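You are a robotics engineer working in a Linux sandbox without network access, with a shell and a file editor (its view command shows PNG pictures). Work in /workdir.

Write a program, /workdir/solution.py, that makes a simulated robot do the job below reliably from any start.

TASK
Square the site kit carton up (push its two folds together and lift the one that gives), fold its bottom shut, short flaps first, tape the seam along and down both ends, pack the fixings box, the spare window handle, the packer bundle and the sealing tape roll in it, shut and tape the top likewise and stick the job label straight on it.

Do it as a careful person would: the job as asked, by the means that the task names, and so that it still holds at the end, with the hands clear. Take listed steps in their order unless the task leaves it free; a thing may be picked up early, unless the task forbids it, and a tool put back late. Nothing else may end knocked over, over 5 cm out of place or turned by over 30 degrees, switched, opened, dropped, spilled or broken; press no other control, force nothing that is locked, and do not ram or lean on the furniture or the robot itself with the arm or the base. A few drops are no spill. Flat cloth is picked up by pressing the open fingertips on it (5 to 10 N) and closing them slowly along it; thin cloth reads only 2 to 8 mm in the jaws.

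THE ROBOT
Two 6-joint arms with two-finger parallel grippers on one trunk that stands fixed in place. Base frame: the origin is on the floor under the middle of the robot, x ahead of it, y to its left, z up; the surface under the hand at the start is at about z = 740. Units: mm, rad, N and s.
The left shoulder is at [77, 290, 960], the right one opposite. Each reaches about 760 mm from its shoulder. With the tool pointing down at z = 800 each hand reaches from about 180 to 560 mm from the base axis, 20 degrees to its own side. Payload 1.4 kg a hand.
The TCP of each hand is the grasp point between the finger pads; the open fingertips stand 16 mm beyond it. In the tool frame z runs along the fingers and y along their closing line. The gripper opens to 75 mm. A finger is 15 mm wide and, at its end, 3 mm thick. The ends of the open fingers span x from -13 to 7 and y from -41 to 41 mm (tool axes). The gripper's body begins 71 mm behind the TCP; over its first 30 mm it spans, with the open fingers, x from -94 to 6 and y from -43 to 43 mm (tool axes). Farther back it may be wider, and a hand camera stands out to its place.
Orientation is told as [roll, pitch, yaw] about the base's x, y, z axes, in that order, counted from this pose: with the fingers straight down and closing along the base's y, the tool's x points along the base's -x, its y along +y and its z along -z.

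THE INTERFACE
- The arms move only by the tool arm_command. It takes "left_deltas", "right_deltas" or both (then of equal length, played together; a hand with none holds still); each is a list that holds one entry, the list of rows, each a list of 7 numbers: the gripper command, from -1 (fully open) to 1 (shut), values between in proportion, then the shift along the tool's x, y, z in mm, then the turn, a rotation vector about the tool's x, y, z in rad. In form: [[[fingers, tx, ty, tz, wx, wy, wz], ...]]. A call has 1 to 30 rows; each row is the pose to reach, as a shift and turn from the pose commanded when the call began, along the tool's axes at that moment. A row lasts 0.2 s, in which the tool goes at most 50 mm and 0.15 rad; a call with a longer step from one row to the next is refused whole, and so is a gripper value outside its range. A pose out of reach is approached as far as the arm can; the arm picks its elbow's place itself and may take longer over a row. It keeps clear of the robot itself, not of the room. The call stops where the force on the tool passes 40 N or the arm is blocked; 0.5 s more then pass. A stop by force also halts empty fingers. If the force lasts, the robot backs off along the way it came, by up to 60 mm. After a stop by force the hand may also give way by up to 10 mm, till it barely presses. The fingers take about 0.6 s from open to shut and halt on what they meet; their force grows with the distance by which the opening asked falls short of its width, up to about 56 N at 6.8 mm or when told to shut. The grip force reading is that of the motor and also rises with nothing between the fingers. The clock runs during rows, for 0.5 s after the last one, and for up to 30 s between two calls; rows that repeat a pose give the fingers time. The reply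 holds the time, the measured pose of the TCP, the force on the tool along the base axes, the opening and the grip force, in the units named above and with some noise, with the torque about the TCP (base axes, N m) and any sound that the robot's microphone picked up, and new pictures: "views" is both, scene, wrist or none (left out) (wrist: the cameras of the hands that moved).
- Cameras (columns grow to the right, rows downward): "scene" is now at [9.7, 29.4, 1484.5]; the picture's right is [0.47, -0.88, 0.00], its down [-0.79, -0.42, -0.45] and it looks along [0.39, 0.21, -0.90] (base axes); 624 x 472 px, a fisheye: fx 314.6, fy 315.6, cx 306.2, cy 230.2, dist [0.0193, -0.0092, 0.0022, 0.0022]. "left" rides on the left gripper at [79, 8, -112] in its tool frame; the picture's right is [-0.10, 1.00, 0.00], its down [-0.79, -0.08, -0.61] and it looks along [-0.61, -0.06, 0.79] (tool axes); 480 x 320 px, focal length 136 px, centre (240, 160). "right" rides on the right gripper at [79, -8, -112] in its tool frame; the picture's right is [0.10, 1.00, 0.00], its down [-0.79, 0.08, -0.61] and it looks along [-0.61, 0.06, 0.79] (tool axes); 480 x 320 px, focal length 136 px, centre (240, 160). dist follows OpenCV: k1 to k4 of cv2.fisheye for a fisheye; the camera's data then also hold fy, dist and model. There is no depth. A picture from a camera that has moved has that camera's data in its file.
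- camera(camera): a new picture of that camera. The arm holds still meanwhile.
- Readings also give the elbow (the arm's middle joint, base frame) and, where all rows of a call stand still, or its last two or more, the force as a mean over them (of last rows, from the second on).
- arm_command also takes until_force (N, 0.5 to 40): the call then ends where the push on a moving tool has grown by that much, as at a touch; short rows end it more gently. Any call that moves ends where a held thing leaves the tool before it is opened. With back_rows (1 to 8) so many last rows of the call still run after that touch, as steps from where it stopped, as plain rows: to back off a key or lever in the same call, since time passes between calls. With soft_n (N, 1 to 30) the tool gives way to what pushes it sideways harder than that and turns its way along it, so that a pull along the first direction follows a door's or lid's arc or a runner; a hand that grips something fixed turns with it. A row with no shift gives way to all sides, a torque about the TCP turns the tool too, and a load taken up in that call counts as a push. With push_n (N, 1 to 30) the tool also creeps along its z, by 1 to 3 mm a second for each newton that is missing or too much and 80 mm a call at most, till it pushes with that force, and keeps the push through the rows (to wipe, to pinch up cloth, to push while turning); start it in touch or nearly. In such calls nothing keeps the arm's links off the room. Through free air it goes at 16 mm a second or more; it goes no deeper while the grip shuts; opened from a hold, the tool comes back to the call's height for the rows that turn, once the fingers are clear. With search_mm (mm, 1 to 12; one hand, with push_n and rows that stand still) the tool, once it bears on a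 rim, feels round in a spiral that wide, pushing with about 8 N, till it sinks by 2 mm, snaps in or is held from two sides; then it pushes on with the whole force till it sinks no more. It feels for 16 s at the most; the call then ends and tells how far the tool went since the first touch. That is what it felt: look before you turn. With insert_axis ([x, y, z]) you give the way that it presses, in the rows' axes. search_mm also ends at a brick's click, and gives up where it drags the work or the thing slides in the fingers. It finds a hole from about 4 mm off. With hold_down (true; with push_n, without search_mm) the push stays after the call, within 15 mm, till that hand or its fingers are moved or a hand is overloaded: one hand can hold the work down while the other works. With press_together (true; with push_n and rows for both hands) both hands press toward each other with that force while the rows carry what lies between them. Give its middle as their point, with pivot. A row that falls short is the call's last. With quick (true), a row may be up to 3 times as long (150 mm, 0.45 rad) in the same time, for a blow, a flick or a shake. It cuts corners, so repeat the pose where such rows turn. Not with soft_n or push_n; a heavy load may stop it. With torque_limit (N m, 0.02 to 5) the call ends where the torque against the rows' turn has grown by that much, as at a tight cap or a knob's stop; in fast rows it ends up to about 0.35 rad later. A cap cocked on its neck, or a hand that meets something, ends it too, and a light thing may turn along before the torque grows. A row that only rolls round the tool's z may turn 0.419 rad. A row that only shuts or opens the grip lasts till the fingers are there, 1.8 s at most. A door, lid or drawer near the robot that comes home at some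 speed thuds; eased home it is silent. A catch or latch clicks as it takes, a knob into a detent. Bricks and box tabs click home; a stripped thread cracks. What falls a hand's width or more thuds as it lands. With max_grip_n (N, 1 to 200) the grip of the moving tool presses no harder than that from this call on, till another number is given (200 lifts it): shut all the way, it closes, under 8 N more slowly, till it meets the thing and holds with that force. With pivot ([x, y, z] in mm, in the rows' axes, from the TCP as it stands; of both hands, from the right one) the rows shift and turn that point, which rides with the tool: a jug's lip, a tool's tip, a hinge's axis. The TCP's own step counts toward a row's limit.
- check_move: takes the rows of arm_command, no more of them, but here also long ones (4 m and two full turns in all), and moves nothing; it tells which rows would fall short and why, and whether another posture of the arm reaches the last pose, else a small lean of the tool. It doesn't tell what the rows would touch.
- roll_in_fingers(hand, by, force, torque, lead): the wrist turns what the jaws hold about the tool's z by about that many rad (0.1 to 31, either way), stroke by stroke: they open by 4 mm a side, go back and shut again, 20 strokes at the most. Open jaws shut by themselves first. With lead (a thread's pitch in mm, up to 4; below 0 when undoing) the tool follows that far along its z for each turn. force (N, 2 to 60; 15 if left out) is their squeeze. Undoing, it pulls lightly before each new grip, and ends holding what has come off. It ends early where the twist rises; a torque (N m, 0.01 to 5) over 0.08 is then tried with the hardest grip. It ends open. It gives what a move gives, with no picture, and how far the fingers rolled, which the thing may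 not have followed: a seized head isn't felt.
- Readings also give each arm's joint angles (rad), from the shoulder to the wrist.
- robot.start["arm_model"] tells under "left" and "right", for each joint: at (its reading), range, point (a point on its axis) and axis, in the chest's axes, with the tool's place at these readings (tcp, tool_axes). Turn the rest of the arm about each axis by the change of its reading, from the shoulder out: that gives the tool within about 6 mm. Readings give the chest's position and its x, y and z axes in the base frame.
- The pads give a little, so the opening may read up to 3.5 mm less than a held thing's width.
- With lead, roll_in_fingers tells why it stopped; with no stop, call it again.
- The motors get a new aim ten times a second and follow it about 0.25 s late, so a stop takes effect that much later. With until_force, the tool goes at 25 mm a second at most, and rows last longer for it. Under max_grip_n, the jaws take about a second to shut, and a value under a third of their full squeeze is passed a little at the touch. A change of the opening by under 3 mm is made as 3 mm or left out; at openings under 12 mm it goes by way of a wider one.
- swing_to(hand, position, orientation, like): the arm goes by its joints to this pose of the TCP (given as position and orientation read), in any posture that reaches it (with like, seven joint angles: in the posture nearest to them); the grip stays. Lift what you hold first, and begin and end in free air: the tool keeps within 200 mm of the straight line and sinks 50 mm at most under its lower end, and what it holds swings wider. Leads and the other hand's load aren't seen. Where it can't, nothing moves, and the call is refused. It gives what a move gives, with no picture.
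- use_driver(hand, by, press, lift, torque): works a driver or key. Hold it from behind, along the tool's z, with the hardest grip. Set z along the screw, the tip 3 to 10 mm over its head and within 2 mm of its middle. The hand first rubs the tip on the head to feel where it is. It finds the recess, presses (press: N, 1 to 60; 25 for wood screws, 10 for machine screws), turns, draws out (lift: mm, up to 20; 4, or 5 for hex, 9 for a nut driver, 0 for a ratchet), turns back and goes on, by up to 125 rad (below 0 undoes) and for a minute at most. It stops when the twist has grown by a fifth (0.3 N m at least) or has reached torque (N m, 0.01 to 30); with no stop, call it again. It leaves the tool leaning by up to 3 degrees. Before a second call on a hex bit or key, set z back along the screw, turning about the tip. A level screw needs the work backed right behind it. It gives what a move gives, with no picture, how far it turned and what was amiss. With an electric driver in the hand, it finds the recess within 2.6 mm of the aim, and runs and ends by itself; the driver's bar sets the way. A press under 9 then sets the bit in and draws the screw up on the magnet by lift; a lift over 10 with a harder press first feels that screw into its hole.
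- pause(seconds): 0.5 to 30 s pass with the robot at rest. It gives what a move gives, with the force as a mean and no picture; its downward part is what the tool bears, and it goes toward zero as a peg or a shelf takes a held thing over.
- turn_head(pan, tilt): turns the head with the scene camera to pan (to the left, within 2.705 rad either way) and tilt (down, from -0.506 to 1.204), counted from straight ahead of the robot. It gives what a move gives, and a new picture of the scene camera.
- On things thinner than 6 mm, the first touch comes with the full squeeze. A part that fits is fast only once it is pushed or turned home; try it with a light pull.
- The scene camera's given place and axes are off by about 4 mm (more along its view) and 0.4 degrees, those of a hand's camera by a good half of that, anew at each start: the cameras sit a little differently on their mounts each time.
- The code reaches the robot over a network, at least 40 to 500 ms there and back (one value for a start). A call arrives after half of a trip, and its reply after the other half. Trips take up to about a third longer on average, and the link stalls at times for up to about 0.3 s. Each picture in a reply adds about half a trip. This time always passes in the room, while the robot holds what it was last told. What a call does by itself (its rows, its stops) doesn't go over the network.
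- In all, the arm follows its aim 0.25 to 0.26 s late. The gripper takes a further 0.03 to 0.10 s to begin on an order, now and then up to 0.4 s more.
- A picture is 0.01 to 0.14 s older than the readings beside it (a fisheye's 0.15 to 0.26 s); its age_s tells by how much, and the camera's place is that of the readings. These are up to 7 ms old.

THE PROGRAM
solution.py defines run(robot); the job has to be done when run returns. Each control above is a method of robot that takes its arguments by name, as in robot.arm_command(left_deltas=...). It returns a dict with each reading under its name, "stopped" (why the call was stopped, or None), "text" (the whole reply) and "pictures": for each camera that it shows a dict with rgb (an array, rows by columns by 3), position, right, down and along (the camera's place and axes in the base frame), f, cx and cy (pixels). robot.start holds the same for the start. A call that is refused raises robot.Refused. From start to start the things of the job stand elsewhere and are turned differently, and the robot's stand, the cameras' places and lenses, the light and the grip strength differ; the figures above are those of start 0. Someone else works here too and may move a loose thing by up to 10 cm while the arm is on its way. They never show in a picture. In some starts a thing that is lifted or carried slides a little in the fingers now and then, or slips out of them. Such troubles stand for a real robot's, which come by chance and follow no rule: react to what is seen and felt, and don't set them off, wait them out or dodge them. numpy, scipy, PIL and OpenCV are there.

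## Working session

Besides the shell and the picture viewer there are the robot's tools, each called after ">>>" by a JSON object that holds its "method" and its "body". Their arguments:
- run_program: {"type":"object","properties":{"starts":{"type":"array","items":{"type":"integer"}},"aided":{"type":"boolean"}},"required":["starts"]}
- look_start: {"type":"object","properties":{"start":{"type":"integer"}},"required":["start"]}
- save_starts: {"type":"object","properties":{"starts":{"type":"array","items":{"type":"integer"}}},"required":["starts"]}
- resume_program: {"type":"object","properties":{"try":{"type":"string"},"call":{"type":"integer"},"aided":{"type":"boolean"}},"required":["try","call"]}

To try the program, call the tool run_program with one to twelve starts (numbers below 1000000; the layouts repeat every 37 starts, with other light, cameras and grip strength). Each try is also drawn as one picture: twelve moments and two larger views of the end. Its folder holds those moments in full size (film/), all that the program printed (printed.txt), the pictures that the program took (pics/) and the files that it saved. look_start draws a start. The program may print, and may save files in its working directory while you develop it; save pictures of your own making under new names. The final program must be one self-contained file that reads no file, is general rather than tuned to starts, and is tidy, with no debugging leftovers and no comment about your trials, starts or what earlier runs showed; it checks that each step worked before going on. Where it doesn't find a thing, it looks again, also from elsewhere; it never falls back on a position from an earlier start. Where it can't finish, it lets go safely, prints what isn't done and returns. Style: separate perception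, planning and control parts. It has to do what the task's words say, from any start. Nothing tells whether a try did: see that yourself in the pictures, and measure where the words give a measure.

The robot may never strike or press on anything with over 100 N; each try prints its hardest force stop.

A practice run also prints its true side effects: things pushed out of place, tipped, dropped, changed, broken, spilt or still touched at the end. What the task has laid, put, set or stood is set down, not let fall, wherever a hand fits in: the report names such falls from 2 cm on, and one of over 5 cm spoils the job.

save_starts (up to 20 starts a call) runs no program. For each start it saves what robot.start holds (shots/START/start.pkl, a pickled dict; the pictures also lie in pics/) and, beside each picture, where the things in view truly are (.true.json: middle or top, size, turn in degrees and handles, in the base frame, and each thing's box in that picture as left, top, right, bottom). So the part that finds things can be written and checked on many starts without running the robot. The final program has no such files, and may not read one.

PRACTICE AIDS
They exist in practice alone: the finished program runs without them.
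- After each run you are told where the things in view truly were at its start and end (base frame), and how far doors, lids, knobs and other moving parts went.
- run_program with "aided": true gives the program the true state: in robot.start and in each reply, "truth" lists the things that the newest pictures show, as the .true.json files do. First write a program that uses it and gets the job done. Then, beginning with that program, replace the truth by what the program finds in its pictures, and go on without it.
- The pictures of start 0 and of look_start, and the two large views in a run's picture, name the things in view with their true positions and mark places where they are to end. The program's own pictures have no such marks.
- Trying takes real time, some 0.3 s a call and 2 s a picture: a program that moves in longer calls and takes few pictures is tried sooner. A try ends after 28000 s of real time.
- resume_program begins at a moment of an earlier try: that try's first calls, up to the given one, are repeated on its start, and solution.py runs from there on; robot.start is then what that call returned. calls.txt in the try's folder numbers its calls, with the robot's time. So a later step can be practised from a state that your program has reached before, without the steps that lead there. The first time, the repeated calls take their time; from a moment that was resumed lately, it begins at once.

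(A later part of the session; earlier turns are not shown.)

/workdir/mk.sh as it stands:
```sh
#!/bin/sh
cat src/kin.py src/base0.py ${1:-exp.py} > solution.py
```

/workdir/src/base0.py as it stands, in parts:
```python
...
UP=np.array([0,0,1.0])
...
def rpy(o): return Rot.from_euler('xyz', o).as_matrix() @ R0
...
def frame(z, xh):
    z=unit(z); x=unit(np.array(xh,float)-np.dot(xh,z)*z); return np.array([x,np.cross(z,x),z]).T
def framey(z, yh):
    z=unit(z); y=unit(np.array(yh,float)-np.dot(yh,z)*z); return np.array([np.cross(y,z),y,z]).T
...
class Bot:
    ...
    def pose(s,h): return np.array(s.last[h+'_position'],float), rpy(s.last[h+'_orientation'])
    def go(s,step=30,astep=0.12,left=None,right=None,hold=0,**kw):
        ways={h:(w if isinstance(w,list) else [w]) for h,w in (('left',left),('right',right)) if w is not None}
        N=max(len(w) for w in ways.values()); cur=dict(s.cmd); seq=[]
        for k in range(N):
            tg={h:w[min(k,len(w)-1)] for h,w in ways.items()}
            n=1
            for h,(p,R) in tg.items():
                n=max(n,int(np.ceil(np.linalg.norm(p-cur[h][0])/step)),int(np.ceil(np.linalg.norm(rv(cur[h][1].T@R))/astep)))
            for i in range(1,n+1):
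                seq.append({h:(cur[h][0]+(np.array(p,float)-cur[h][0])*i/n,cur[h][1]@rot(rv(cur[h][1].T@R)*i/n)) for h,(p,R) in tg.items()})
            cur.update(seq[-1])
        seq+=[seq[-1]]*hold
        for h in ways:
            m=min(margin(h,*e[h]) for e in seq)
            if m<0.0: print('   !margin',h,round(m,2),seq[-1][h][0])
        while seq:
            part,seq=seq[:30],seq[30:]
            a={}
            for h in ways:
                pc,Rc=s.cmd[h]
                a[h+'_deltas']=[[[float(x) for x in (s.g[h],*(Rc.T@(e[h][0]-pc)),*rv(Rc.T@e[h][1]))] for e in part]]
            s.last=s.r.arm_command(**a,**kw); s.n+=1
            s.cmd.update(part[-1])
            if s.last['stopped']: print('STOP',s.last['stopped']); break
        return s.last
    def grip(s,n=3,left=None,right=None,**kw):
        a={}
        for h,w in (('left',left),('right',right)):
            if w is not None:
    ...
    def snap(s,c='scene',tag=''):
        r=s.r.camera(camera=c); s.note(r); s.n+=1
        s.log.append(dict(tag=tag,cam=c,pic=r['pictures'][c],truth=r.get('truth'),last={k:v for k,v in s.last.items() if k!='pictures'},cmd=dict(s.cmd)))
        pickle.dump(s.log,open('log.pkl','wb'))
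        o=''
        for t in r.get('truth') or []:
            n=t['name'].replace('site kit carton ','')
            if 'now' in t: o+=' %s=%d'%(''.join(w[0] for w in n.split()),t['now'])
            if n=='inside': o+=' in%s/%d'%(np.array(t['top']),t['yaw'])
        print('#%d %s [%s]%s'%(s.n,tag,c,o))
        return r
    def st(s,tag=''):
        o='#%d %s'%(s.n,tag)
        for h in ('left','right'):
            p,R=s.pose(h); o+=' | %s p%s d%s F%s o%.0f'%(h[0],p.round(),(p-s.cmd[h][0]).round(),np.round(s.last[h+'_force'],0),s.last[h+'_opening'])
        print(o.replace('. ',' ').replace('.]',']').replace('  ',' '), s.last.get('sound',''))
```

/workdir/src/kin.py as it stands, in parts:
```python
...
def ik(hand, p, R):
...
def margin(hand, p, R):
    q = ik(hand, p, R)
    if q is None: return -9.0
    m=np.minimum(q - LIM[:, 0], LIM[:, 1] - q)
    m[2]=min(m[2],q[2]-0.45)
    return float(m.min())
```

>>> {"method": "run_program", "body": {"starts": [3], "aided": true}}

```text
start 3: the program ran to its end; ended at 45 s after 39 calls; force stops 0; side effects: none; picture: runs/007_start3/film.png
truly, at the start (base frame, mm): fixings box middle [391.0, 160.0, 756.0], turned 27.0 degrees; site kit carton inside top [413.0, -34.0, 818.0], turned -91.0 degrees; spare window handle middle [500.0, 365.0, 749.0], turned 68.0 degrees; packer bundle middle [597.0, 163.0, 752.0], turned 154.0 degrees; sealing tape roll middle [398.0, 319.0, 750.0], turned -102.0 degrees; job label middle [707.0, 185.0, 815.0], turned -100.0 degrees; site kit carton front bottom flap middle [369.0, -33.0, 742.0], turned to 0.0 degrees (shut 90.0, open 0.0); site kit carton left bottom flap middle [373.0, 2.0, 748.0], turned to 0.0 degrees (shut 90.0, open 0.0); site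 kit carton back bottom flap middle [367.0, -183.0, 751.0], turned to 0.0 degrees (shut 90.0, open 0.0); site kit carton left wall middle [456.0, 1.0, 748.0], turned to 2.0 degrees (shut 90.0, open 0.0); site kit carton back wall middle [453.0, -184.0, 751.0], turned to 178.0 degrees (shut 90.0, open 0.0); site kit carton front top flap middle [541.0, -35.0, 742.0], turned to 0.0 degrees (shut 90.0, open 0.0); site kit carton left top flap middle [538.0, 0.0, 748.0], turned to 0.0 degrees (shut 90.0, open 0.0); site kit carton back top flap middle [540.0, -185.0, 751.0], turned to 0.0 degrees (shut 90.0, open 0.0)
truly, at the end (base frame, mm): site kit carton middle [452.0, -19.0, 742.0], turned -92.0 degrees; fixings box middle [391.0, 160.0, 756.0], turned 27.0 degrees; site kit carton inside top [409.0, -17.0, 819.0], turned -92.0 degrees; spare window handle middle [500.0, 365.0, 749.0], turned 68.0 degrees; packer bundle middle [597.0, 163.0, 752.0], turned 154.0 degrees; sealing tape roll middle [398.0, 319.0, 750.0], turned -102.0 degrees; job label middle [707.0, 185.0, 815.0], turned -100.0 degrees; site kit carton left wall middle [453.0, 16.0, 748.0], turned to 2.0 degrees (shut 90.0, open 0.0); site kit carton left top flap middle [535.0, 12.0, 748.0], turned to 0.2 degrees (shut 90.0, open 0.0); site kit carton left bottom flap middle [371.0, 19.0, 748.0], turned to 0.2 degrees (shut 90.0, open 0.0); site kit carton front bottom flap middle [365.0, -16.0, 742.0], turned to -0.0 degrees (shut 90.0, open 0.0); red tape gun middle [494.0, -465.0, 769.0], turned 3.0 degrees; site kit carton right wall middle [444.0, -204.0, 744.0], turned to 2.0 degrees (shut 90.0, open 0.0); site kit carton right bottom flap middle [361.0, -201.0, 744.0], turned to -0.0 degrees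 (shut 90.0, open 0.0); site kit carton back wall middle [445.0, -169.0, 751.0], turned to 178.0 degrees (shut 90.0, open 0.0); site kit carton back top flap middle [531.0, -173.0, 751.0], turned to 0.4 degrees (shut 90.0, open 0.0)
truly, parts that move: site kit carton front bottom flap turns from 90 (shut) to 0 (open) degrees: 0 at the start, 0 to 0 on the way, -0 at the end; site kit carton left bottom flap turns from 90 (shut) to 0 (open) degrees: 0 at the start, 0 to 0.2 on the way, 0.2 at the end; site kit carton back bottom flap turns from 90 (shut) to 0 (open) degrees: 0 at the start, 0 to 0 on the way, 0 at the end; site kit carton left wall turns from 90 (shut) to 0 (open) degrees: 2 at the start, 2 to 2 on the way, 2 at the end; site kit carton back wall turns from 90 (shut) to 0 (open) degrees: 178 at the start, 178 to 178 on the way, 178 at the end; site kit carton front top flap turns from 90 (shut) to 0 (open) degrees: 0 at the start, 0 to 0 on the way, 0 at the end; site kit carton left top flap turns from 90 (shut) to 0 (open) degrees: 0 at the start, 0 to 0.2 on the way, 0.2 at the end; site kit carton back top flap turns from 90 (shut) to 0 (open) degrees: 0 at the start, 0 to 0.4 on the way, 0.4 at the end
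0 bbf=0 fbf=0
#11 push30 | l p[457 89 762] d[ 7 36 13] F[-4 12 13] o0 | r p[ 451 -287 758] d[ 7 -15  8] F[-1 -6 6] o0 
#12  [scene] in[413. -18. 819.]/-91 lw=2 rw=2 ltf=0 lbf=0 rbf=0 bw=178 btf=0 bbf=0 fbf=0
#13 th5 | l p[457 89 762] d[ 7 36 13] F[-5 13 14] o0 | r p[ 451 -287 759] d[ 7 -15 -4] F[ 1 -5 1] o0 
#14  [scene] in[413. -18. 819.]/-91 lw=2 rw=2 ltf=0 lbf=0 rbf=0 bw=178 btf=0 bbf=0 fbf=0
#15 th10 | l p[457 89 762] d[ 7 36 13] F[-4 13 13] o0 | r p[ 450 -287 764] d[ 6 -16 -9] F[ 2 -4 -2] o0 
#16  [scene] in[412. -17. 820.]/-91 lw=2 rw=2 ltf=0 lbf=0 rbf=0 bw=178 btf=0 fbf=0 bbf=0
#17 th20 | l p[457 90 762] d[ 7 31 13] F[-3 10 12] o0 | r p[ 444 -286 784] d[ 0 -15 -11] F[ 0 -3 -2] o0 
#18  [scene] in[411. -12. 826.]/-92 lw=2 rw=2 ltf=0 lbf=0 rbf=0 bw=178 fbf=0 btf=0 bbf=0
#19 th35 | l p[457 91 762] d[ 7 23 13] F[ 0 7 11] o0 | r p[ 444 -281 818] d[ -0 -18 -13] F[-1 -4 -1] o0 
#20  [scene] in[411.  -4. 835.]/-92 lw=2 rw=2 ltf=0 lbf=0 rbf=0 bw=178 fbf=0 btf=0 bbf=0
#21 th50 | l p[457 92 762] d[ 7 21 13] F[0 6 9] o0 | r p[ 451 -273 847] d[ 7 -32 -11] F[ 1 -8 -0] o0 
#22  [scene] in[413.   2. 843.]/-91 lw=2 rw=2 ltf=0 lbf=0 rbf=0 bw=178 fbf=0 btf=0 bbf=0
#23 th70 | l p[457 92 763] d[ 7 18 13] F[-0 6 11] o0 | r p[ 463 -260 875] d[ 18 -59 -10] F[ -1 -12  1] o0 
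#24  [scene] in[416.   8. 849.]/-89 lw=2 rw=2 ltf=0 lbf=0 rbf=0 bw=178 fbf=0 bbf=0 btf=0
#25 th90 | l p[458 93 763] d[ 7 15 13] F[-0 6 9] o0 | r p[ 478 -247 892] d[ 32 -95 -5] F[ 1 -19  6] o0 
#26  [scene] in[419.  11. 852.]/-86 lw=2 rw=2 ltf=0 rbf=0 lbf=0 bw=178 bbf=0 fbf=0 btf=0
#27 th105 | l p[458 94 763] d[ 7 15 13] F[ 0 6 10] o0 | r p[ 498 -237 901] d[ 51 -122  9] F[ 0 -24 10] o0 
#28  [scene] in[424.  11. 854.]/-82 lw=2 rw=2 ltf=0 rbf=0 lbf=0 bw=178 bbf=0 fbf=0 btf=0
#29 th90 | l p[457 94 763] d[ 7 15 13] F[-1 6 10] o0 | r p[ 494 -244 898] d[ 47 -91  6] F[ 4 -18  6] o0 
#30  [scene] in[423.  11. 854.]/-83 lw=2 rw=2 ltf=0 rbf=0 lbf=0 bw=178 bbf=0 fbf=0 btf=0
#31 th70 | l p[457 94 763] d[ 7 15 13] F[ 0 7 10] o0 | r p[ 474 -254 890] d[ 29 -54  5] F[ 2 -10  4] o0 
#32  [scene] in[419.  12. 852.]/-87 lw=2 rw=2 ltf=0 lbf=0 rbf=0 bw=178 fbf=0 bbf=0 btf=0
#33 th50 | l p[457 93 763] d[ 7 15 13] F[1 6 9] o0 | r p[ 459 -268 863] d[ 14 -26  3] F[-0 -6 2] o0 
#34  [scene] in[415.   6. 846.]/-90 lw=2 rw=2 ltf=0 lbf=0 rbf=0 bw=178 fbf=0 bbf=0 btf=0
#36  [scene] in[409. -17. 819.]/-92 lw=2 ltf=0 lbf=0 fbf=0 rw=2 rbf=0 bw=178 btf=0
#37  [scene] in[409. -17. 819.]/-92 lw=2 ltf=0 lbf=0 fbf=0 rw=2 rbf=0 bw=178 btf=0
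```

```bash
cd /workdir; rm -f tmp/m.png; head -10 runs/007_start3/printed.txt | cut -c1-150; cat > sheet.py <<'E'
#!/usr/bin/env python3
"""sheet.py run cols scale sel [crop]  -- log.pkl pictures; sel like 0,2,5-8 or tags"""
import sys,pickle,glob
from PIL import Image, ImageDraw
run=sorted(glob.glob('runs/%s*'%sys.argv[1]))[-1] if sys.argv[1]!='last' else sorted(glob.glob('runs/*'))[-1]
L=pickle.load(open(run+'/log.pkl','rb')); cols=int(sys.argv[2]); sc=float(sys.argv[3])
idx=[]
for a in sys.argv[4].split(','):
    if a=='all': idx+=range(len(L))
    elif a.isdigit(): idx.append(int(a))
    elif a[0].isdigit() and '-' in a: x,y=a.split('-'); idx+=range(int(x),min(len(L),int(y)+1))
    else: idx+=[i for i,e in enumerate(L) if e['tag'].startswith(a)]
crop=tuple(map(int,sys.argv[5].split(','))) if len(sys.argv)>5 else (150,60,510,330)
W,H=int((crop[2]-crop[0])*sc),int((crop[3]-crop[1])*sc)
M=Image.new('RGB',(W*min(cols,len(idx)),H*(-(-len(idx)//cols))))
for k,i in enumerate(idx):
    im=Image.fromarray(L[i]['pic']['rgb'])
    if L[i]['cam']=='scene': im=im.crop(crop).resize((W,H),Image.LANCZOS)
    else:
        im=im.crop((60,0,420,int(360*H/W))).rotate(180).resize((W,H),Image.LANCZOS)
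    ImageDraw.Draw(im).text((2,2),'%d %s'%(i,L[i]['tag']),fill=(255,0,255))
    M.paste(im,(k%cols*W,k//cols*H))
M.save('tmp/m.png')
E
chmod +x sheet.py; ./sheet.py 007 3 1.3 0,1,5,9,11,13
```

```text
#1 above | l p[448 112 803] d[-2 4 1] F[-2 1 1] o0 | r p[ 440 -327 804] d[-3 0 1] F[-4 2 1] o0 
#2 down | l p[454 110 762] d[ 3 2 13] F[-2 3 6] o0 | r p[ 446 -329 757] d[ 3 -2 7] F[-3 1 4] o0 
#3  [left] in[413. -34. 818.]/-91 lw=2 lbf=0 bw=178 ltf=0 bbf=0 btf=0 fbf=0 ftf=0
#4  [right] in[413. -34. 818.]/-91 rw=2 lw=2 rbf=0 lbf=0 bw=178 ltf=0 bbf=0 btf=0
#5 push0 | l p[454 106 762] d[ 4 23 13] F[-5 9 10] o0 | r p[ 447 -323 758] d[ 4 -20  8] F[-1 -6 6] o0 
#6  [scene] in[413. -34. 818.]/-91 rw=2 lw=2 rbf=0 lbf=0 bw=178 ltf=0 bbf=0 btf=0
#7 push10 | l p[454 103 762] d[ 4 29 12] F[-5 10 11] o0 | r p[ 448 -320 757] d[ 4 -28  8] F[-1 -8 8] o0 
#8  [scene] in[413. -34. 818.]/-91 rw=2 lw=2 rbf=0 lbf=0 bw=178 ltf=0 bbf=0 btf=0
#9 push20 | l p[456 98 762] d[ 6 35 12] F[-5 12 15] o0 | r p[ 453 -295 758] d[ 9 -13  8] F[ 0 -2 0] o0 
#10  [scene] in[412. -23. 819.]/-90 rw=2 lw=2 rbf=0 bw=178 ltf=0 lbf=0 btf=0 bbf=0 fbf=0
```

View /workdir/tmp/m.png

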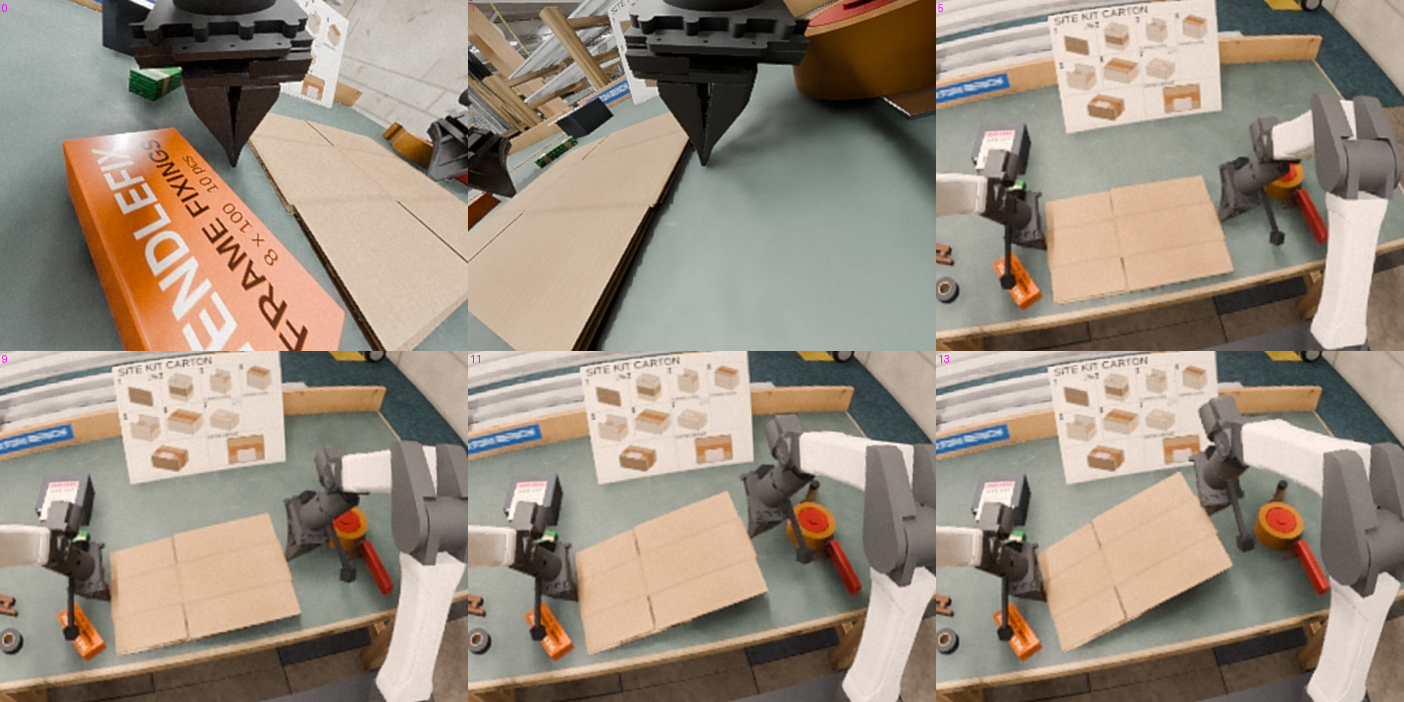

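```bash
cd /workdir; cat >> src/kin.py <<'E'
def fk(hand, q):
    s = 1.0 if hand == 'left' else -1.0
    az = -s * q[0]; up = np.array([0, 0, 1.0])
    rad = np.array([np.cos(az), np.sin(az), 0.0]); lat = np.array([-np.sin(az), np.cos(az), 0.0])
    way = lambda a: np.cos(a) * rad - np.sin(a) * up
    p1 = np.array([60.0, 300.0 * s, 960.0]); p2 = p1 + 20 * rad
    p3 = p2 + 264 * way(q[1] - np.pi / 2)
    fore = q[1] + q[2] - np.pi / 2
    p4 = p3 + 245 * way(fore) + 60 * way(fore - np.pi / 2)
    pitch = fore + q[3]
    w = p4 + 74 * way(pitch)
    side = s * (q[4] - np.pi / 2)
    z = np.cos(side) * way(pitch) + np.sin(side) * lat
    x0 = way(pitch + np.pi / 2); roll = -s * q[5]
    x = np.cos(roll) * x0 + np.sin(roll) * np.cross(z, x0)
    p = w + 166.3 * z + 44 * x
    P = np.array([p1, p2, p3, p4, w, w]); A = np.array([-s * up, lat, lat, lat, -s * x0, -s * z])
    return p, np.array([x, np.cross(z, x), z]).T, P, A
def jac(hand, q, at=None):
    p, R, P, A = fk(hand, q)
    return np.vstack([np.cross(A, (p if at is None else at) - P).T / 1000, A.T])
E
python3 - <<'E'
import sys;sys.path.insert(0,'src')
from kin import *; from base0 import *
L=pickle.load(open('runs/007_start3/log.pkl','rb'))
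D=[];T=[]
for e in L[1:-2]:
  for h in ('left','right'):
    q=np.array(e['last'][h+'_joint angles'])[[0,1,3,4,5,6]]
    p,R,_,_=fk(h,q); assert np.abs(p-e['last'][h+'_position']).max()<2
    dq=q-ik(h,*e['cmd'][h]); tau=jac(h,q).T@np.r_[e['last'][h+'_force'],e['last'][h+'_torque']]
    D.append(dq);T.append(tau)
    J=jac(h,q); d=np.random.randn(6)*1e-4; assert np.abs((fk(h,q+d)[0]-p)/1000-J[:3]@d).max()<1e-6
D=np.array(D);T=np.array(T)
for j in range(6):
    k=D[:,j]@T[:,j]/(D[:,j]@D[:,j]); print(j,k,np.std(T[:,j]-k*D[:,j]),np.abs(T[:,j]).max())
E
```

```text
0 77.40839552456536 0.5007517229726813 10.310051179695977
1 74.55361408604773 0.8211253381203272 4.340018524215975
2 66.46429177040764 0.4098908468116214 2.635375784947296
3 8.364229401705883 0.4517522122575542 1.514742810646362
4 9.726015231095417 0.20784541218447541 4.056232106809835
5 9.133132185717242 0.06669871548420812 1.112858487924891
```

```bash
cd /workdir
cat >> src/kin.py <<'E'
KP = np.array([80.0, 80.0, 80.0, 10.0, 10.0, 10.0])
def load(hand, p, R, F, at=None):
    q = ik(hand, p, R)
    q = q + jac(hand, q, at)[:3].T @ np.asarray(F, float) / KP
    return fk(hand, q)[:2]
E
cat > exp.py <<'E'
def run(robot):
    b=Bot(robot)
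    robot.turn_head(pan=-0.2,tilt=1.0)
    b.g['left']=b.g['right']=1
    tip=np.array([-3,0,16.])
    for tL,tR in ((35,10),(10,35),(10,10),(24,24)):
        t=b.T['inside']; a=rad(t['yaw']); ex=np.array([np.cos(a),np.sin(a),0]); ey=np.cross(UP,ex)
        o=np.array(t['top'])*[1,1,0]+42*ey+740*UP    # front wall centre; ex to the right, ey away
        A=o-110*ex; B=o+110*ex; C=B+150*ex
        RL=framey(-UP*np.cos(rad(tL))+ex*np.sin(rad(tL))+0.2*ey,-ex); RR=framey(-UP*np.cos(rad(tR))-ex*np.sin(rad(tR))+0.1*ey,-ex)
        L=lambda p,F=0*UP:load('left',p-RL@tip,RL,F,p); Rr=lambda p,F=0*UP:load('right',p-RR@tip,RR,F,p)
        b.go(left=L(A-20*ex+50*UP),right=Rr(C+20*ex+50*UP))
        b.go(left=L(A-15*ex+5*UP,-2*UP),right=Rr(C+15*ex+2*UP,-2*UP),step=10); b.st('down %d %d'%(tL,tR))
        for F in (10,20,28,35):
            b.go(left=L(A-5*ex+5*UP,F*ex-2*UP),right=Rr(C+5*ex+2*UP,-F*ex-2*UP),step=8); b.st('push%d'%F)
        b.snap(); b.snap('left'); b.snap('right')
        b.go(right=Rr(C+5*ex+20*UP,-F*ex+2*UP),step=5); b.st('lift'); b.snap()
        if b.T['left wall']['now']>5: break
        b.go(left=L(A-20*ex+5*UP),right=Rr(C+20*ex+5*UP),step=15)
        b.go(left=L(A-20*ex+50*UP),right=Rr(C+20*ex+50*UP)); b.snap()
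E
./mk.sh
```

```text
(no output)
```

>>> {"method": "run_program", "body": {"starts": [3], "aided": true}}

```text
start 3: the program ran to its end; ended at 79 s after 57 calls; force stops 1, the hardest at 40 N; side effects: none; picture: runs/008_start3/film.png
truly, at the start (base frame, mm): fixings box middle [391.0, 160.0, 756.0], turned 27.0 degrees; site kit carton inside top [413.0, -34.0, 818.0], turned -91.0 degrees; spare window handle middle [500.0, 365.0, 749.0], turned 68.0 degrees; packer bundle middle [597.0, 163.0, 752.0], turned 154.0 degrees; sealing tape roll middle [398.0, 319.0, 750.0], turned -102.0 degrees; job label middle [707.0, 185.0, 815.0], turned -100.0 degrees; site kit carton front bottom flap middle [369.0, -33.0, 742.0], turned to 0.0 degrees (shut 90.0, open 0.0); site kit carton left bottom flap middle [373.0, 2.0, 748.0], turned to 0.0 degrees (shut 90.0, open 0.0); site kit carton back bottom flap middle [367.0, -183.0, 751.0], turned to 0.0 degrees (shut 90.0, open 0.0); site kit carton left wall middle [456.0, 1.0, 748.0], turned to 2.0 degrees (shut 90.0, open 0.0); site kit carton back wall middle [453.0, -184.0, 751.0], turned to 178.0 degrees (shut 90.0, open 0.0); site kit carton front top flap middle [541.0, -35.0, 742.0], turned to 0.0 degrees (shut 90.0, open 0.0); site kit carton left top flap middle [538.0, 0.0, 748.0], turned to 0.0 degrees (shut 90.0, open 0.0); site kit carton back top flap middle [540.0, -185.0, 751.0], turned to 0.0 degrees (shut 90.0, open 0.0)
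truly, at the end (base frame, mm): site kit carton middle [461.0, -83.0, 742.0], turned -97.0 degrees; fixings box middle [382.0, 178.0, 756.0], turned 46.0 degrees; site kit carton inside top [419.0, -78.0, 818.0], turned -97.0 degrees; spare window handle middle [500.0, 365.0, 749.0], turned 68.0 degrees; packer bundle middle [597.0, 163.0, 752.0], turned 154.0 degrees; sealing tape roll middle [398.0, 319.0, 750.0], turned -102.0 degrees; job label middle [707.0, 185.0, 815.0], turned -100.0 degrees; red tape gun middle [494.0, -465.0, 769.0], turned 3.0 degrees; site kit carton right wall middle [439.0, -267.0, 744.0], turned to 2.0 degrees (shut 90.0, open 0.0); site kit carton right top flap middle [521.0, -277.0, 744.0], turned to -0.1 degrees (shut 90.0, open 0.0); site kit carton right bottom flap middle [357.0, -257.0, 744.0], turned to -0.0 degrees (shut 90.0, open 0.0); label feeder middle [732.0, 181.0, 777.0], turned -100.0 degrees; site kit carton back wall middle [443.0, -232.0, 751.0], turned to 178.0 degrees (shut 90.0, open 0.0); site kit carton back top flap middle [529.0, -242.0, 751.0], turned to 0.1 degrees (shut 90.0, open 0.0); site kit carton back bottom flap middle [357.0, -222.0, 751.0], turned to 0.1 degrees (shut 90.0, open 0.0); site kit carton left wall middle [465.0, -48.0, 748.0], turned to 2.0 degrees (shut 90.0, open 0.0)
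truly, parts that move: site kit carton front bottom flap turns from 90 (shut) to 0 (open) degrees: 0 at the start, 0 to 0 on the way, 0 at the end; site kit carton left bottom flap turns from 90 (shut) to 0 (open) degrees: 0 at the start, 0 to 0 on the way, 0 at the end; site kit carton back bottom flap turns from 90 (shut) to 0 (open) degrees: 0 at the start, 0 to 0.1 on the way, 0.1 at the end; site kit carton left wall turns from 90 (shut) to 0 (open) degrees: 2 at the start, 2 to 2 on the way, 2 at the end; site kit carton back wall turns from 90 (shut) to 0 (open) degrees: 178 at the start, 178 to 178 on the way, 178 at the end; site kit carton front top flap turns from 90 (shut) to 0 (open) degrees: 0 at the start, 0 to 0 on the way, 0 at the end; site kit carton left top flap turns from 90 (shut) to 0 (open) degrees: 0 at the start, 0 to 0 on the way, 0 at the end; site kit carton back top flap turns from 90 (shut) to 0 (open) degrees: 0 at the start, 0 to 0.1 on the way, 0.1 at the end
 -1 -0] o0 
#25  [scene] in[419. -78. 818.]/-97 rw=2 bw=178 lw=2 rtf=0 rbf=0 ltf=0 btf=0 bbf=0 lbf=0
#28  [scene] in[419. -78. 818.]/-97 rtf=0 rw=2 btf=0 bw=178 rbf=0 bbf=0 lbf=0 lw=2
#30 down 10 10 | l p[479 190 753] d[ 13 142 -0] F[ 4 -5 10] o0 | r p[ 438 -490 837] d[ 18 -131  84] F[0 0 1] o0 
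#31 push10 | l p[477 182 751] d[ 18 205 -21] F[-5 11 11] o0 | r p[ 445 -442 812] d[ 25 -141  52] F[ 0 -1 0] o0 
#32 push20 | l p[478 168 750] d[ 33 249 -49] F[-0 13 16] o0 | r p[ 443 -396 797] d[ 28 -141  24] F[-2 0 1] o0 
#33 push28 | l p[480 133 751] d[ 52 255 -73] F[-5 19 19] o0 | r p[ 438 -359 789] d[ 28 -138  2] F[-0 0 1] o0 
#34 push35 | l p[480 92 753] d[ 72 247 -96] F[-2 20 22] o0 | r p[ 432 -326 786] d[ 29 -133 -16] F[-1 -0 1] o0 
#35  [scene] in[419. -78. 818.]/-97 rw=2 bw=178 rtf=0 rbf=0 btf=0 bbf=0 lw=2 lbf=0
#36  [left] in[419. -78. 818.]/-97 rw=2 bw=178 rtf=0 rbf=0 btf=0 bbf=0 lw=2 lbf=0
#37  [right] in[419. -78. 818.]/-97 rw=2 bw=178 rbf=0 btf=0 bbf=0 lw=2 lbf=0 ltf=0
#38 lift | l p[481 91 754] d[ 72 245 -95] F[-3 20 21] o0 | r p[ 428 -311 797] d[ 20 -120 -32] F[-2 -0 -1] o0 
#39  [scene] in[419. -78. 818.]/-97 rw=2 bw=178 rbf=0 bbf=0 btf=0 lw=2 lbf=0 ltf=0
#42  [scene] in[419. -78. 818.]/-97 rw=2 lw=2 lbf=0 rbf=0 ltf=0 bw=178 btf=0
#44 down 24 24 | l p[479 193 756] d[ 13 141  5] F[-0 -2 13] o0 | r p[ 435 -494 835] d[ 15 -130  83] F[-2 2 0] o0 
#45 push10 | l p[478 185 754] d[ 22 195 -18] F[-6 10 17] o0 | r p[ 442 -447 818] d[ 27 -140  55] F[0 0 1] o0 
#46 push20 | l p[478 180 754] d[ 39 237 -45] F[-4 17 19] o0 | r p[ 433 -400 807] d[ 26 -135  27] F[-2 0 1] o0 
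#47 push28 | l p[479 146 755] d[ 58 237 -68] F[-1 20 21] o0 | r p[ 430 -367 805] d[ 29 -132  7] F[-1 0 0] o0 
STOP stopped in row 5 (left hand): the force on the tool passed its limit at 40 N (the readings are from after the stop); the commanded pose is now the measured one
#48 push35 | l p[483 71 763] d[ 81 188 -82] F[-1 1 1] o0 | r p[ 427 -344 805] d[ 32 -133  -9] F[ 0 1 -1] o0 
#49  [scene] in[419. -78. 818.]/-97 rw=2 bw=178 rbf=0 lw=2 bbf=0 ltf=0 btf=0 lbf=0
#50  [left] in[419. -78. 818.]/-97 rw=2 bw=178 rbf=0 lw=2 bbf=0 ltf=0 btf=0 lbf=0 fbf=0
#51  [right] in[419. -78. 818.]/-97 rw=2 bw=178 rbf=0 lw=2 bbf=0 ltf=0 btf=0 lbf=0
#52 lift | l p[484 71 763] d[ 82 189 -82] F[-1 0 0] o0 | r p[ 430 -330 824] d[ 29 -122 -19] F[ 2 -1 -2] o0 
#53  [scene] in[419. -78. 818.]/-97 rw=2 bw=178 lw=2 rbf=0 bbf=0 ltf=0 btf=0 lbf=0
#56  [scene] in[419. -78. 818.]/-97 rw=2 rbf=0 bw=178 btf=0 bbf=0 lw=2 lbf=0
```

```bash
cd /workdir; head -28 runs/008_start3/printed.txt | cut -c1-170 | grep -v '\[left\]\|\[right\]'
```

```text
#2 down 35 10 | l p[450 104 762] d[ 3 1 13] F[-4 5 7] o0 | r p[ 445 -315 758] d[ 2 -2 5] F[-4 0 1] o0 
#3 push10 | l p[444 83 764] d[ 3 31 -7] F[-2 11 3] o0 | r p[ 444 -292 758] d[ 6 -38 -2] F[-1 -8 1] o0 
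#4 push20 | l p[444 80 765] d[ 13 66 -31] F[-2 17 4] o0 | r p[ 444 -288 759] d[ 15 -81 -14] F[ 2 -18  4] o0 
#5 push28 | l p[443 77 766] d[ 25 91 -51] F[-1 26 4] o0 | r p[ 443 -285 759] d[ 23 -113 -28] F[ -3 -25  2] o0 
STOP stopped in row 5 (right hand): the arm was blocked (hand on something outside); the commanded pose is now the measured one
#6 push35 | l p[444 85 764] d[ 39 120 -72] F[-0 -0 0] o0 | r p[ 445 -302 757] d[ 35 -158 -45] F[-0 -4 5] o0 
#7  [scene] in[411. -32. 819.]/-90 lw=2 lbf=0 bw=178 ltf=0 bbf=0 fbf=0 btf=0 ftf=0
#10 lift | l p[445 86 766] d[ 41 120 -70] F[1 4 2] o0 | r p[ 446 -291 773] d[ 31 -149 -57] F[ 4 -5 -1] o0 
#11  [scene] in[412. -27. 823.]/-90 rw=2 lw=2 rbf=0 lbf=0 bw=178 ltf=0 bbf=0 fbf=0 btf=0
#14  [scene] in[412. -29. 819.]/-90 lw=2 lbf=0 rw=2 ltf=0 rbf=0 bw=178 fbf=0 btf=0
#16 down 10 35 | l p[438 234 757] d[ -6 132  3] F[0 1 0] o0 | r p[ 465 -454 811] d[ 18 -138  62] F[-2 1 0] o0 
#17 push10 | l p[448 207 754] d[ -2 174 -20] F[-1 6 7] o0 | r p[ 466 -408 797] d[ 30 -146  34] F[ 2 -0 1] o0 
#18 push20 | l p[454 175 755] d[ 6 197 -47] F[-6 11 10] o0 | r p[ 458 -366 790] d[ 33 -142  9] F[-2 -0 0] o0 
#19 push28 | l p[460 140 757] d[ 20 203 -73] F[-5 12 13] o0 | r p[ 450 -334 788] d[ 34 -138 -10] F[ 0 -1 1] o0 
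#20 push35 | l p[482 28 766] d[ 54 123 -89] F[-1 1 2] o0 | r p[ 441 -305 787] d[ 33 -132 -27] F[ 1 -0 1] o0 
#21  [scene] in[419. -78. 818.]/-97 rw=2 bw=178 lw=2 rbf=0 ltf=0 btf=0 lbf=0 bbf=0 fbf=0
#24 lift | l p[483 25 767] d[ 55 120 -88] F[-2 2 2] o0 | r p[ 438 -285 804] d[ 25 -114 -43] F[ 3 -1 -0] o0 
#25  [scene] in[419. -78. 818.]/-97 rw=2 bw=178 lw=2 rtf=0 rbf=0 ltf=0 btf=0 bbf=0 lbf=0
#28  [scene] in[419. -78. 818.]/-97 rtf=0 rw=2 btf=0 bw=178 rbf=0 bbf=0 lbf=0 lw=2
#30 down 10 10 | l p[479 190 753] d[ 13 142 -0] F[ 4 -5 10] o0 | r p[ 438 -490 837] d[ 18 -131  84] F[0 0 1] o0 
#31 push10 | l p[477 182 751] d[ 18 205 -21] F[-5 11 11] o0 | r p[ 445 -442 812] d[ 25 -141  52] F[ 0 -1 0] o0 
#32 push20 | l p[478 168 750] d[ 33 249 -49] F[-0 13 16] o0 | r p[ 443 -396 797] d[ 28 -141  24] F[-2 0 1] o0 
#33 push28 | l p[480 133 751] d[ 52 255 -73] F[-5 19 19] o0 | r p[ 438 -359 789] d[ 28 -138  2] F[-0 0 1] o0 
#34 push35 | l p[480 92 753] d[ 72 247 -96] F[-2 20 22] o0 | r p[ 432 -326 786] d[ 29 -133 -16] F[-1 -0 1] o0 
```

```bash
cd /workdir; rm -f tmp/m.png
python3 - <<'E'
import re
s=open('src/base0.py').read()
s=s.replace("if s.last['stopped']: print('STOP',s.last['stopped']); break","""if s.last['stopped']:
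                print('STOP',s.last['stopped'])
                if 'measured one' in s.last['stopped']:
                    for h in ways: s.cmd[h]=s.pose(h)
                break""")
open('src/base0.py','w').write(s)
E
cat > exp.py <<'E'
def run(robot):
    b=Bot(robot)
    t=b.T['inside']; a=rad(t['yaw']); ex=np.array([np.cos(a),np.sin(a),0]); ey=np.cross(UP,ex)
    o=np.array(t['top'])*[1,1,0]+42*ey+740*UP    # front wall centre; ex to the right, ey away
    A=o-110*ex; B=o+110*ex; C=B+150*ex
    b.go(left=([300,420,1000],rpy([0,0,0.3])))
    cam=np.array([79,-8,-112.])
    for c,z in ((C-175*ey+10*ex+25*UP,ey+0.15*UP),(C-60*ey+50*ex+28*UP,ey-0.5*ex+0.1*UP),(B-165*ey-30*ex+25*UP,ey+0.15*UP),(A-165*ey+25*UP,ey+0.3*-ex+0.15*UP)):
        R=frame(z,-UP); p=c-R@cam
        print(margin('right',p,R))
        b.go(right=[(b.cmd['right'][0]*[1,1,0]+900*UP,b.cmd['right'][1]),(p+60*UP,R),(p,R)],hold=2); b.st(); b.snap('right')
E
./mk.sh
```

```text
(no output)
```

>>> {"method": "run_program", "body": {"starts": [17], "aided": true}}

```text
start 17: the program ran to its end; ended at 18 s after 9 calls; force stops 0; side effects: none; picture: runs/009_start17/film.png
truly, at the start (base frame, mm): site kit carton middle [530.0, -125.0, 742.0], turned -90.0 degrees; fixings box middle [417.0, 210.0, 756.0], turned -91.0 degrees; site kit carton inside top [488.0, -125.0, 818.0], turned -90.0 degrees; spare window handle middle [568.0, 223.0, 749.0], turned 34.0 degrees; packer bundle middle [736.0, 14.0, 752.0], turned 155.0 degrees; sealing tape roll middle [606.0, 68.0, 750.0], turned -92.0 degrees; job label middle [710.0, 130.0, 815.0], turned -90.0 degrees; site kit carton front bottom flap middle [444.0, -125.0, 742.0], turned to 0.0 degrees (shut 90.0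, open 0.0); site kit carton left bottom flap middle [448.0, -90.0, 748.0], turned to 0.0 degrees (shut 90.0, open 0.0); site kit carton back bottom flap middle [444.0, -275.0, 751.0], turned to 0.0 degrees (shut 90.0, open 0.0); site kit carton left wall middle [530.0, -90.0, 748.0], turned to 2.0 degrees (shut 90.0, open 0.0); site kit carton back wall middle [530.0, -275.0, 751.0], turned to 178.0 degrees (shut 90.0, open 0.0); site kit carton left top flap middle [612.0, -90.0, 748.0], turned to 0.0 degrees (shut 90.0, open 0.0); site kit carton back top flap middle [616.0, -275.0, 751.0], turned to 0.0 degrees (shut 90.0, open 0.0)
truly, at the end (base frame, mm): site kit carton middle [530.0, -125.0, 742.0], turned -90.0 degrees; fixings box middle [417.0, 210.0, 756.0], turned -91.0 degrees; site kit carton inside top [488.0, -125.0, 818.0], turned -90.0 degrees; spare window handle middle [568.0, 223.0, 749.0], turned 34.0 degrees; packer bundle middle [736.0, 14.0, 752.0], turned 155.0 degrees; sealing tape roll middle [606.0, 68.0, 750.0], turned -92.0 degrees; job label middle [710.0, 130.0, 815.0], turned -90.0 degrees; site kit carton left bottom flap middle [448.0, -90.0, 748.0], turned to 0.0 degrees (shut 90.0, open 0.0); site kit carton left wall middle [530.0, -90.0, 748.0], turned to 2.0 degrees (shut 90.0, open 0.0); site kit carton front bottom flap middle [444.0, -125.0, 742.0], turned to 0.0 degrees (shut 90.0, open 0.0); site kit carton left top flap middle [612.0, -90.0, 748.0], turned to 0.0 degrees (shut 90.0, open 0.0); label feeder middle [736.0, 130.0, 777.0], turned -90.0 degrees; site kit carton back bottom flap middle [444.0, -275.0, 751.0], turned to 0.0 degrees (shut 90.0, open 0.0); site kit carton back wall middle [530.0, -275.0,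 751.0], turned to 178.0 degrees (shut 90.0, open 0.0); site kit carton back top flap middle [616.0, -275.0, 751.0], turned to 0.0 degrees (shut 90.0, open 0.0)
truly, parts that move: site kit carton front bottom flap turns from 90 (shut) to 0 (open) degrees: 0 at the start, 0 to 0 on the way, 0 at the end; site kit carton left bottom flap turns from 90 (shut) to 0 (open) degrees: 0 at the start, 0 to 0 on the way, 0 at the end; site kit carton back bottom flap turns from 90 (shut) to 0 (open) degrees: 0 at the start, 0 to 0 on the way, 0 at the end; site kit carton left wall turns from 90 (shut) to 0 (open) degrees: 2 at the start, 2 to 2 on the way, 2 at the end; site kit carton back wall turns from 90 (shut) to 0 (open) degrees: 178 at the start, 178 to 178 on the way, 178 at the end; site kit carton left top flap turns from 90 (shut) to 0 (open) degrees: 0 at the start, 0 to 0 on the way, 0 at the end; site kit carton back top flap turns from 90 (shut) to 0 (open) degrees: 0 at the start, 0 to 0 on the way, 0 at the end
-0.7233804118313247
   !margin right -0.72 [ 454.04 -387.    859.74]
#2 | l p[303 427 998] d[ 3 7 -2] F[2 2 2] o75 | r p[ 437 -362 918] d[-17 25 58] F[0 1 2] o75 
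#3  [right] in[ 488. -125.  818.]/-90 bbf=0 bw=178 btf=0 fbf=0 lbf=0 lw=2 ltf=0
-0.11094078206822156
   !margin right -0.64 [ 559.9  -381.1   856.66]
#4 | l p[303 426 998] d[ 3 6 -2] F[2 1 2] o75 | r p[ 546 -356 905] d[-14 25 48] F[0 0 2] o75 
#5  [right] in[ 488. -125.  818.]/-90 bw=178 btf=0 bbf=0 fbf=0 lw=2 ltf=0 lbf=0
-0.6502308855020074
   !margin right -0.65 [ 464.04 -197.    859.74]
#6 | l p[303 426 998] d[ 3 6 -2] F[0 1 1] o75 | r p[ 450 -173 920] d[-14 24 60] F[ 0 -1 1] o75 
#7  [right] in[ 488. -125.  818.]/-90 fbf=0 lbf=0 bbf=0 lw=2 bw=178 ltf=0 btf=0
-0.2380841478232727
   !margin right -0.57 [458.13  21.29 859.12]
#8 | l p[303 426 998] d[ 3 6 -2] F[1 1 0] o75 | r p[446 45 925] d[-12 24 66] F[0 1 1] o75 
#9  [right] in[ 488. -125.  818.]/-90 lbf=0 lw=2 fbf=0 ltf=0 bbf=0 bw=178 btf=0
```

```bash
cd /workdir; rm -f tmp/m.png; P=runs/009_start17/pics; Q=runs/007_start3/pics; ls $P $Q| grep 'png' | tr '\n' ' '; python3 - <<'E'
import pickle
from PIL import Image
L=pickle.load(open('runs/009_start17/log.pkl','rb')); K=pickle.load(open('runs/007_start3/log.pkl','rb'))
M=Image.new('RGB',(1500,900))
for k,(e,c) in enumerate(((L[1],(200,0,400,120)),(L[2],(140,0,340,120)),(K[0],(90,0,290,120)),(K[1],(190,0,390,120)))):
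    M.paste(Image.fromarray(e['pic']['rgb']).crop(c).rotate(180).resize((750,450),Image.LANCZOS),(k%2*750,k//2*450))
M.save('tmp/m.png')
E
```

```text
000_left.png 000_right.png 000_scene.png 001_scene.png 004_left.png 006_right.png 008_scene.png 010_scene.png 012_scene.png 014_scene.png 016_scene.png 018_scene.png 020_scene.png 022_scene.png 024_scene.png 026_scene.png 028_scene.png 030_scene.png 032_scene.png 034_scene.png 036_scene.png 038_scene.png 041_scene.png 000_left.png 000_right.png 000_scene.png 004_right.png 006_right.png 009_right.png 011_right.png 
```

View /workdir/tmp/m.png

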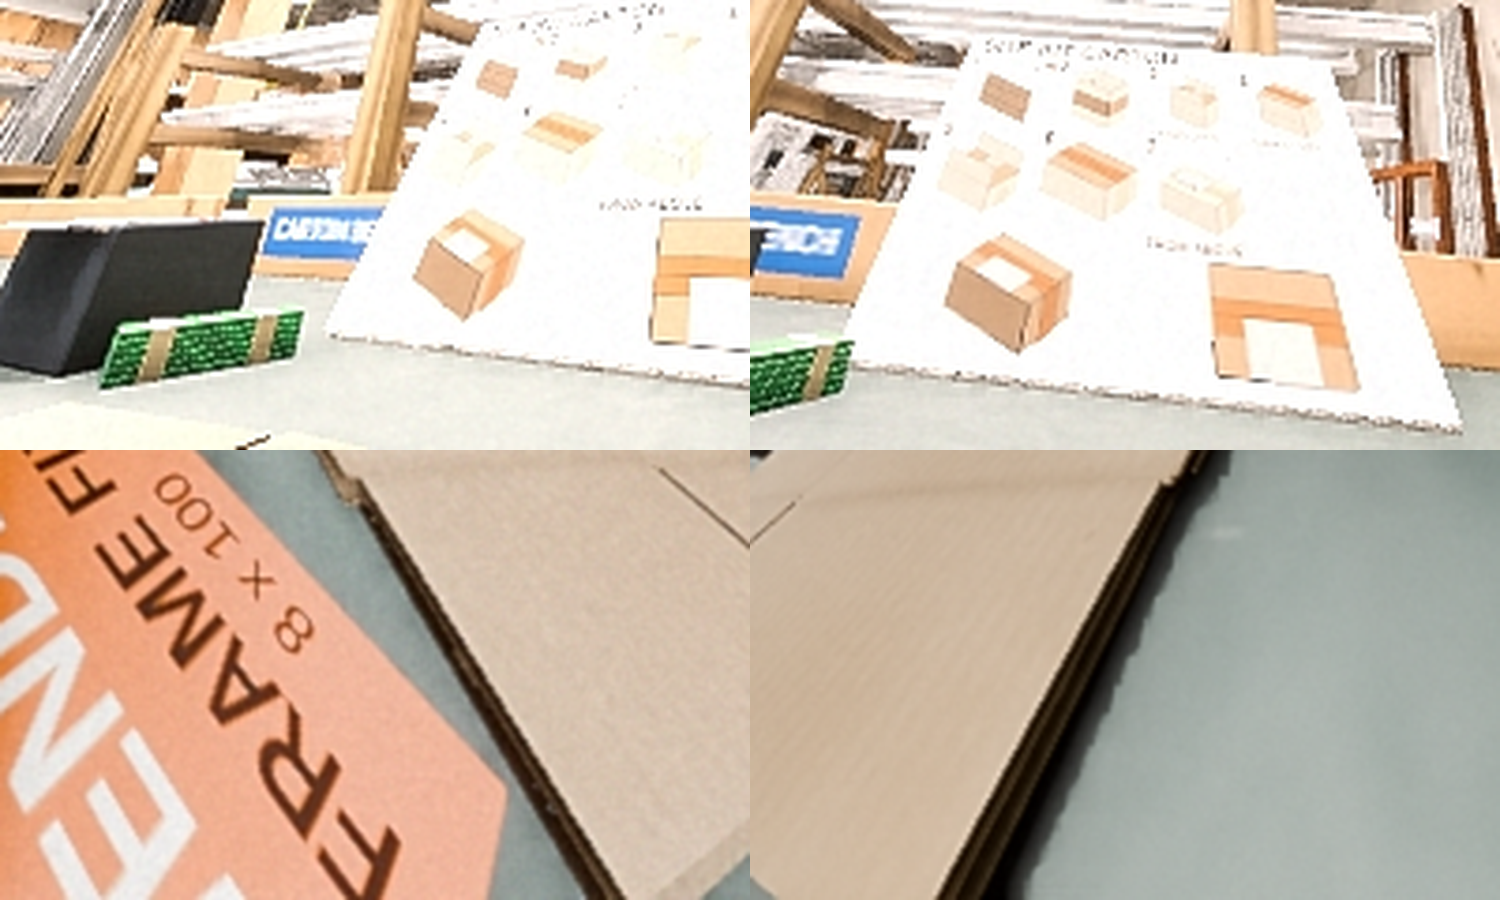

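```bash
cd /workdir; cat > exp.py <<'E'
def run(robot):
    b=Bot(robot)
    robot.turn_head(pan=-0.2,tilt=1.0)
    b.g['left']=b.g['right']=1
    tip=np.array([-3,0,16.])
    for tL,tR in ((24,24),(10,10),(10,35),(50,50)):
        t=b.T['inside']; a=rad(t['yaw']); ex=np.array([np.cos(a),np.sin(a),0]); ey=np.cross(UP,ex)
        o=np.array(t['top'])*[1,1,0]+42*ey+740*UP    # front wall centre; ex to the right, ey away
        A=o-110*ex; B=o+110*ex; C=B+150*ex
        RL=framey(-UP*np.cos(rad(tL))+ex*np.sin(rad(tL))+0.2*ey,-ex); RR=framey(-UP*np.cos(rad(tR))-ex*np.sin(rad(tR))+0.1*ey,-ex)
        L=lambda p,F=0*UP:load('left',p-RL@tip,RL,F,p); Rr=lambda p,F=0*UP:load('right',p-RR@tip,RR,F,p)
        b.go(left=L(A-20*ex+50*UP),right=Rr(C+20*ex+50*UP))
        b.go(left=L(A-15*ex+5*UP,-2*UP),right=Rr(C+15*ex+2*UP,-2*UP),step=10); b.st('down %d %d'%(tL,tR))
        for F in (15,29):
            b.go(left=L(A-5*ex+5*UP,F*ex-2*UP),right=Rr(C+5*ex+2*UP,-F*ex-2*UP),step=8); b.st('push%d'%F)
        b.go(right=Rr(C+5*ex+20*UP,-F*ex+2*UP),step=5); b.st('lift'); b.snap()
        if b.T['left wall']['now']>5: break
        b.go(right=Rr(C+5*ex+2*UP,-F*ex-2*UP),step=5)
        b.go(left=L(A-5*ex+25*UP,F*ex+2*UP),step=5); b.st('liftL'); b.snap()
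        if b.T['left wall']['now']>5: break
        b.go(left=L(A-20*ex+5*UP),right=Rr(C+20*ex+5*UP),step=15)
        b.go(left=L(A-20*ex+50*UP),right=Rr(C+20*ex+50*UP)); b.snap()
E
./mk.sh; sed -i "s/if 'now' in t: o+=/if 'now' in t and (t['now']>0.9 or n=='left wall') and n not in ('back wall','right wall'): o+=/" src/base0.py; ./mk.sh
```

```text
(no output)
```

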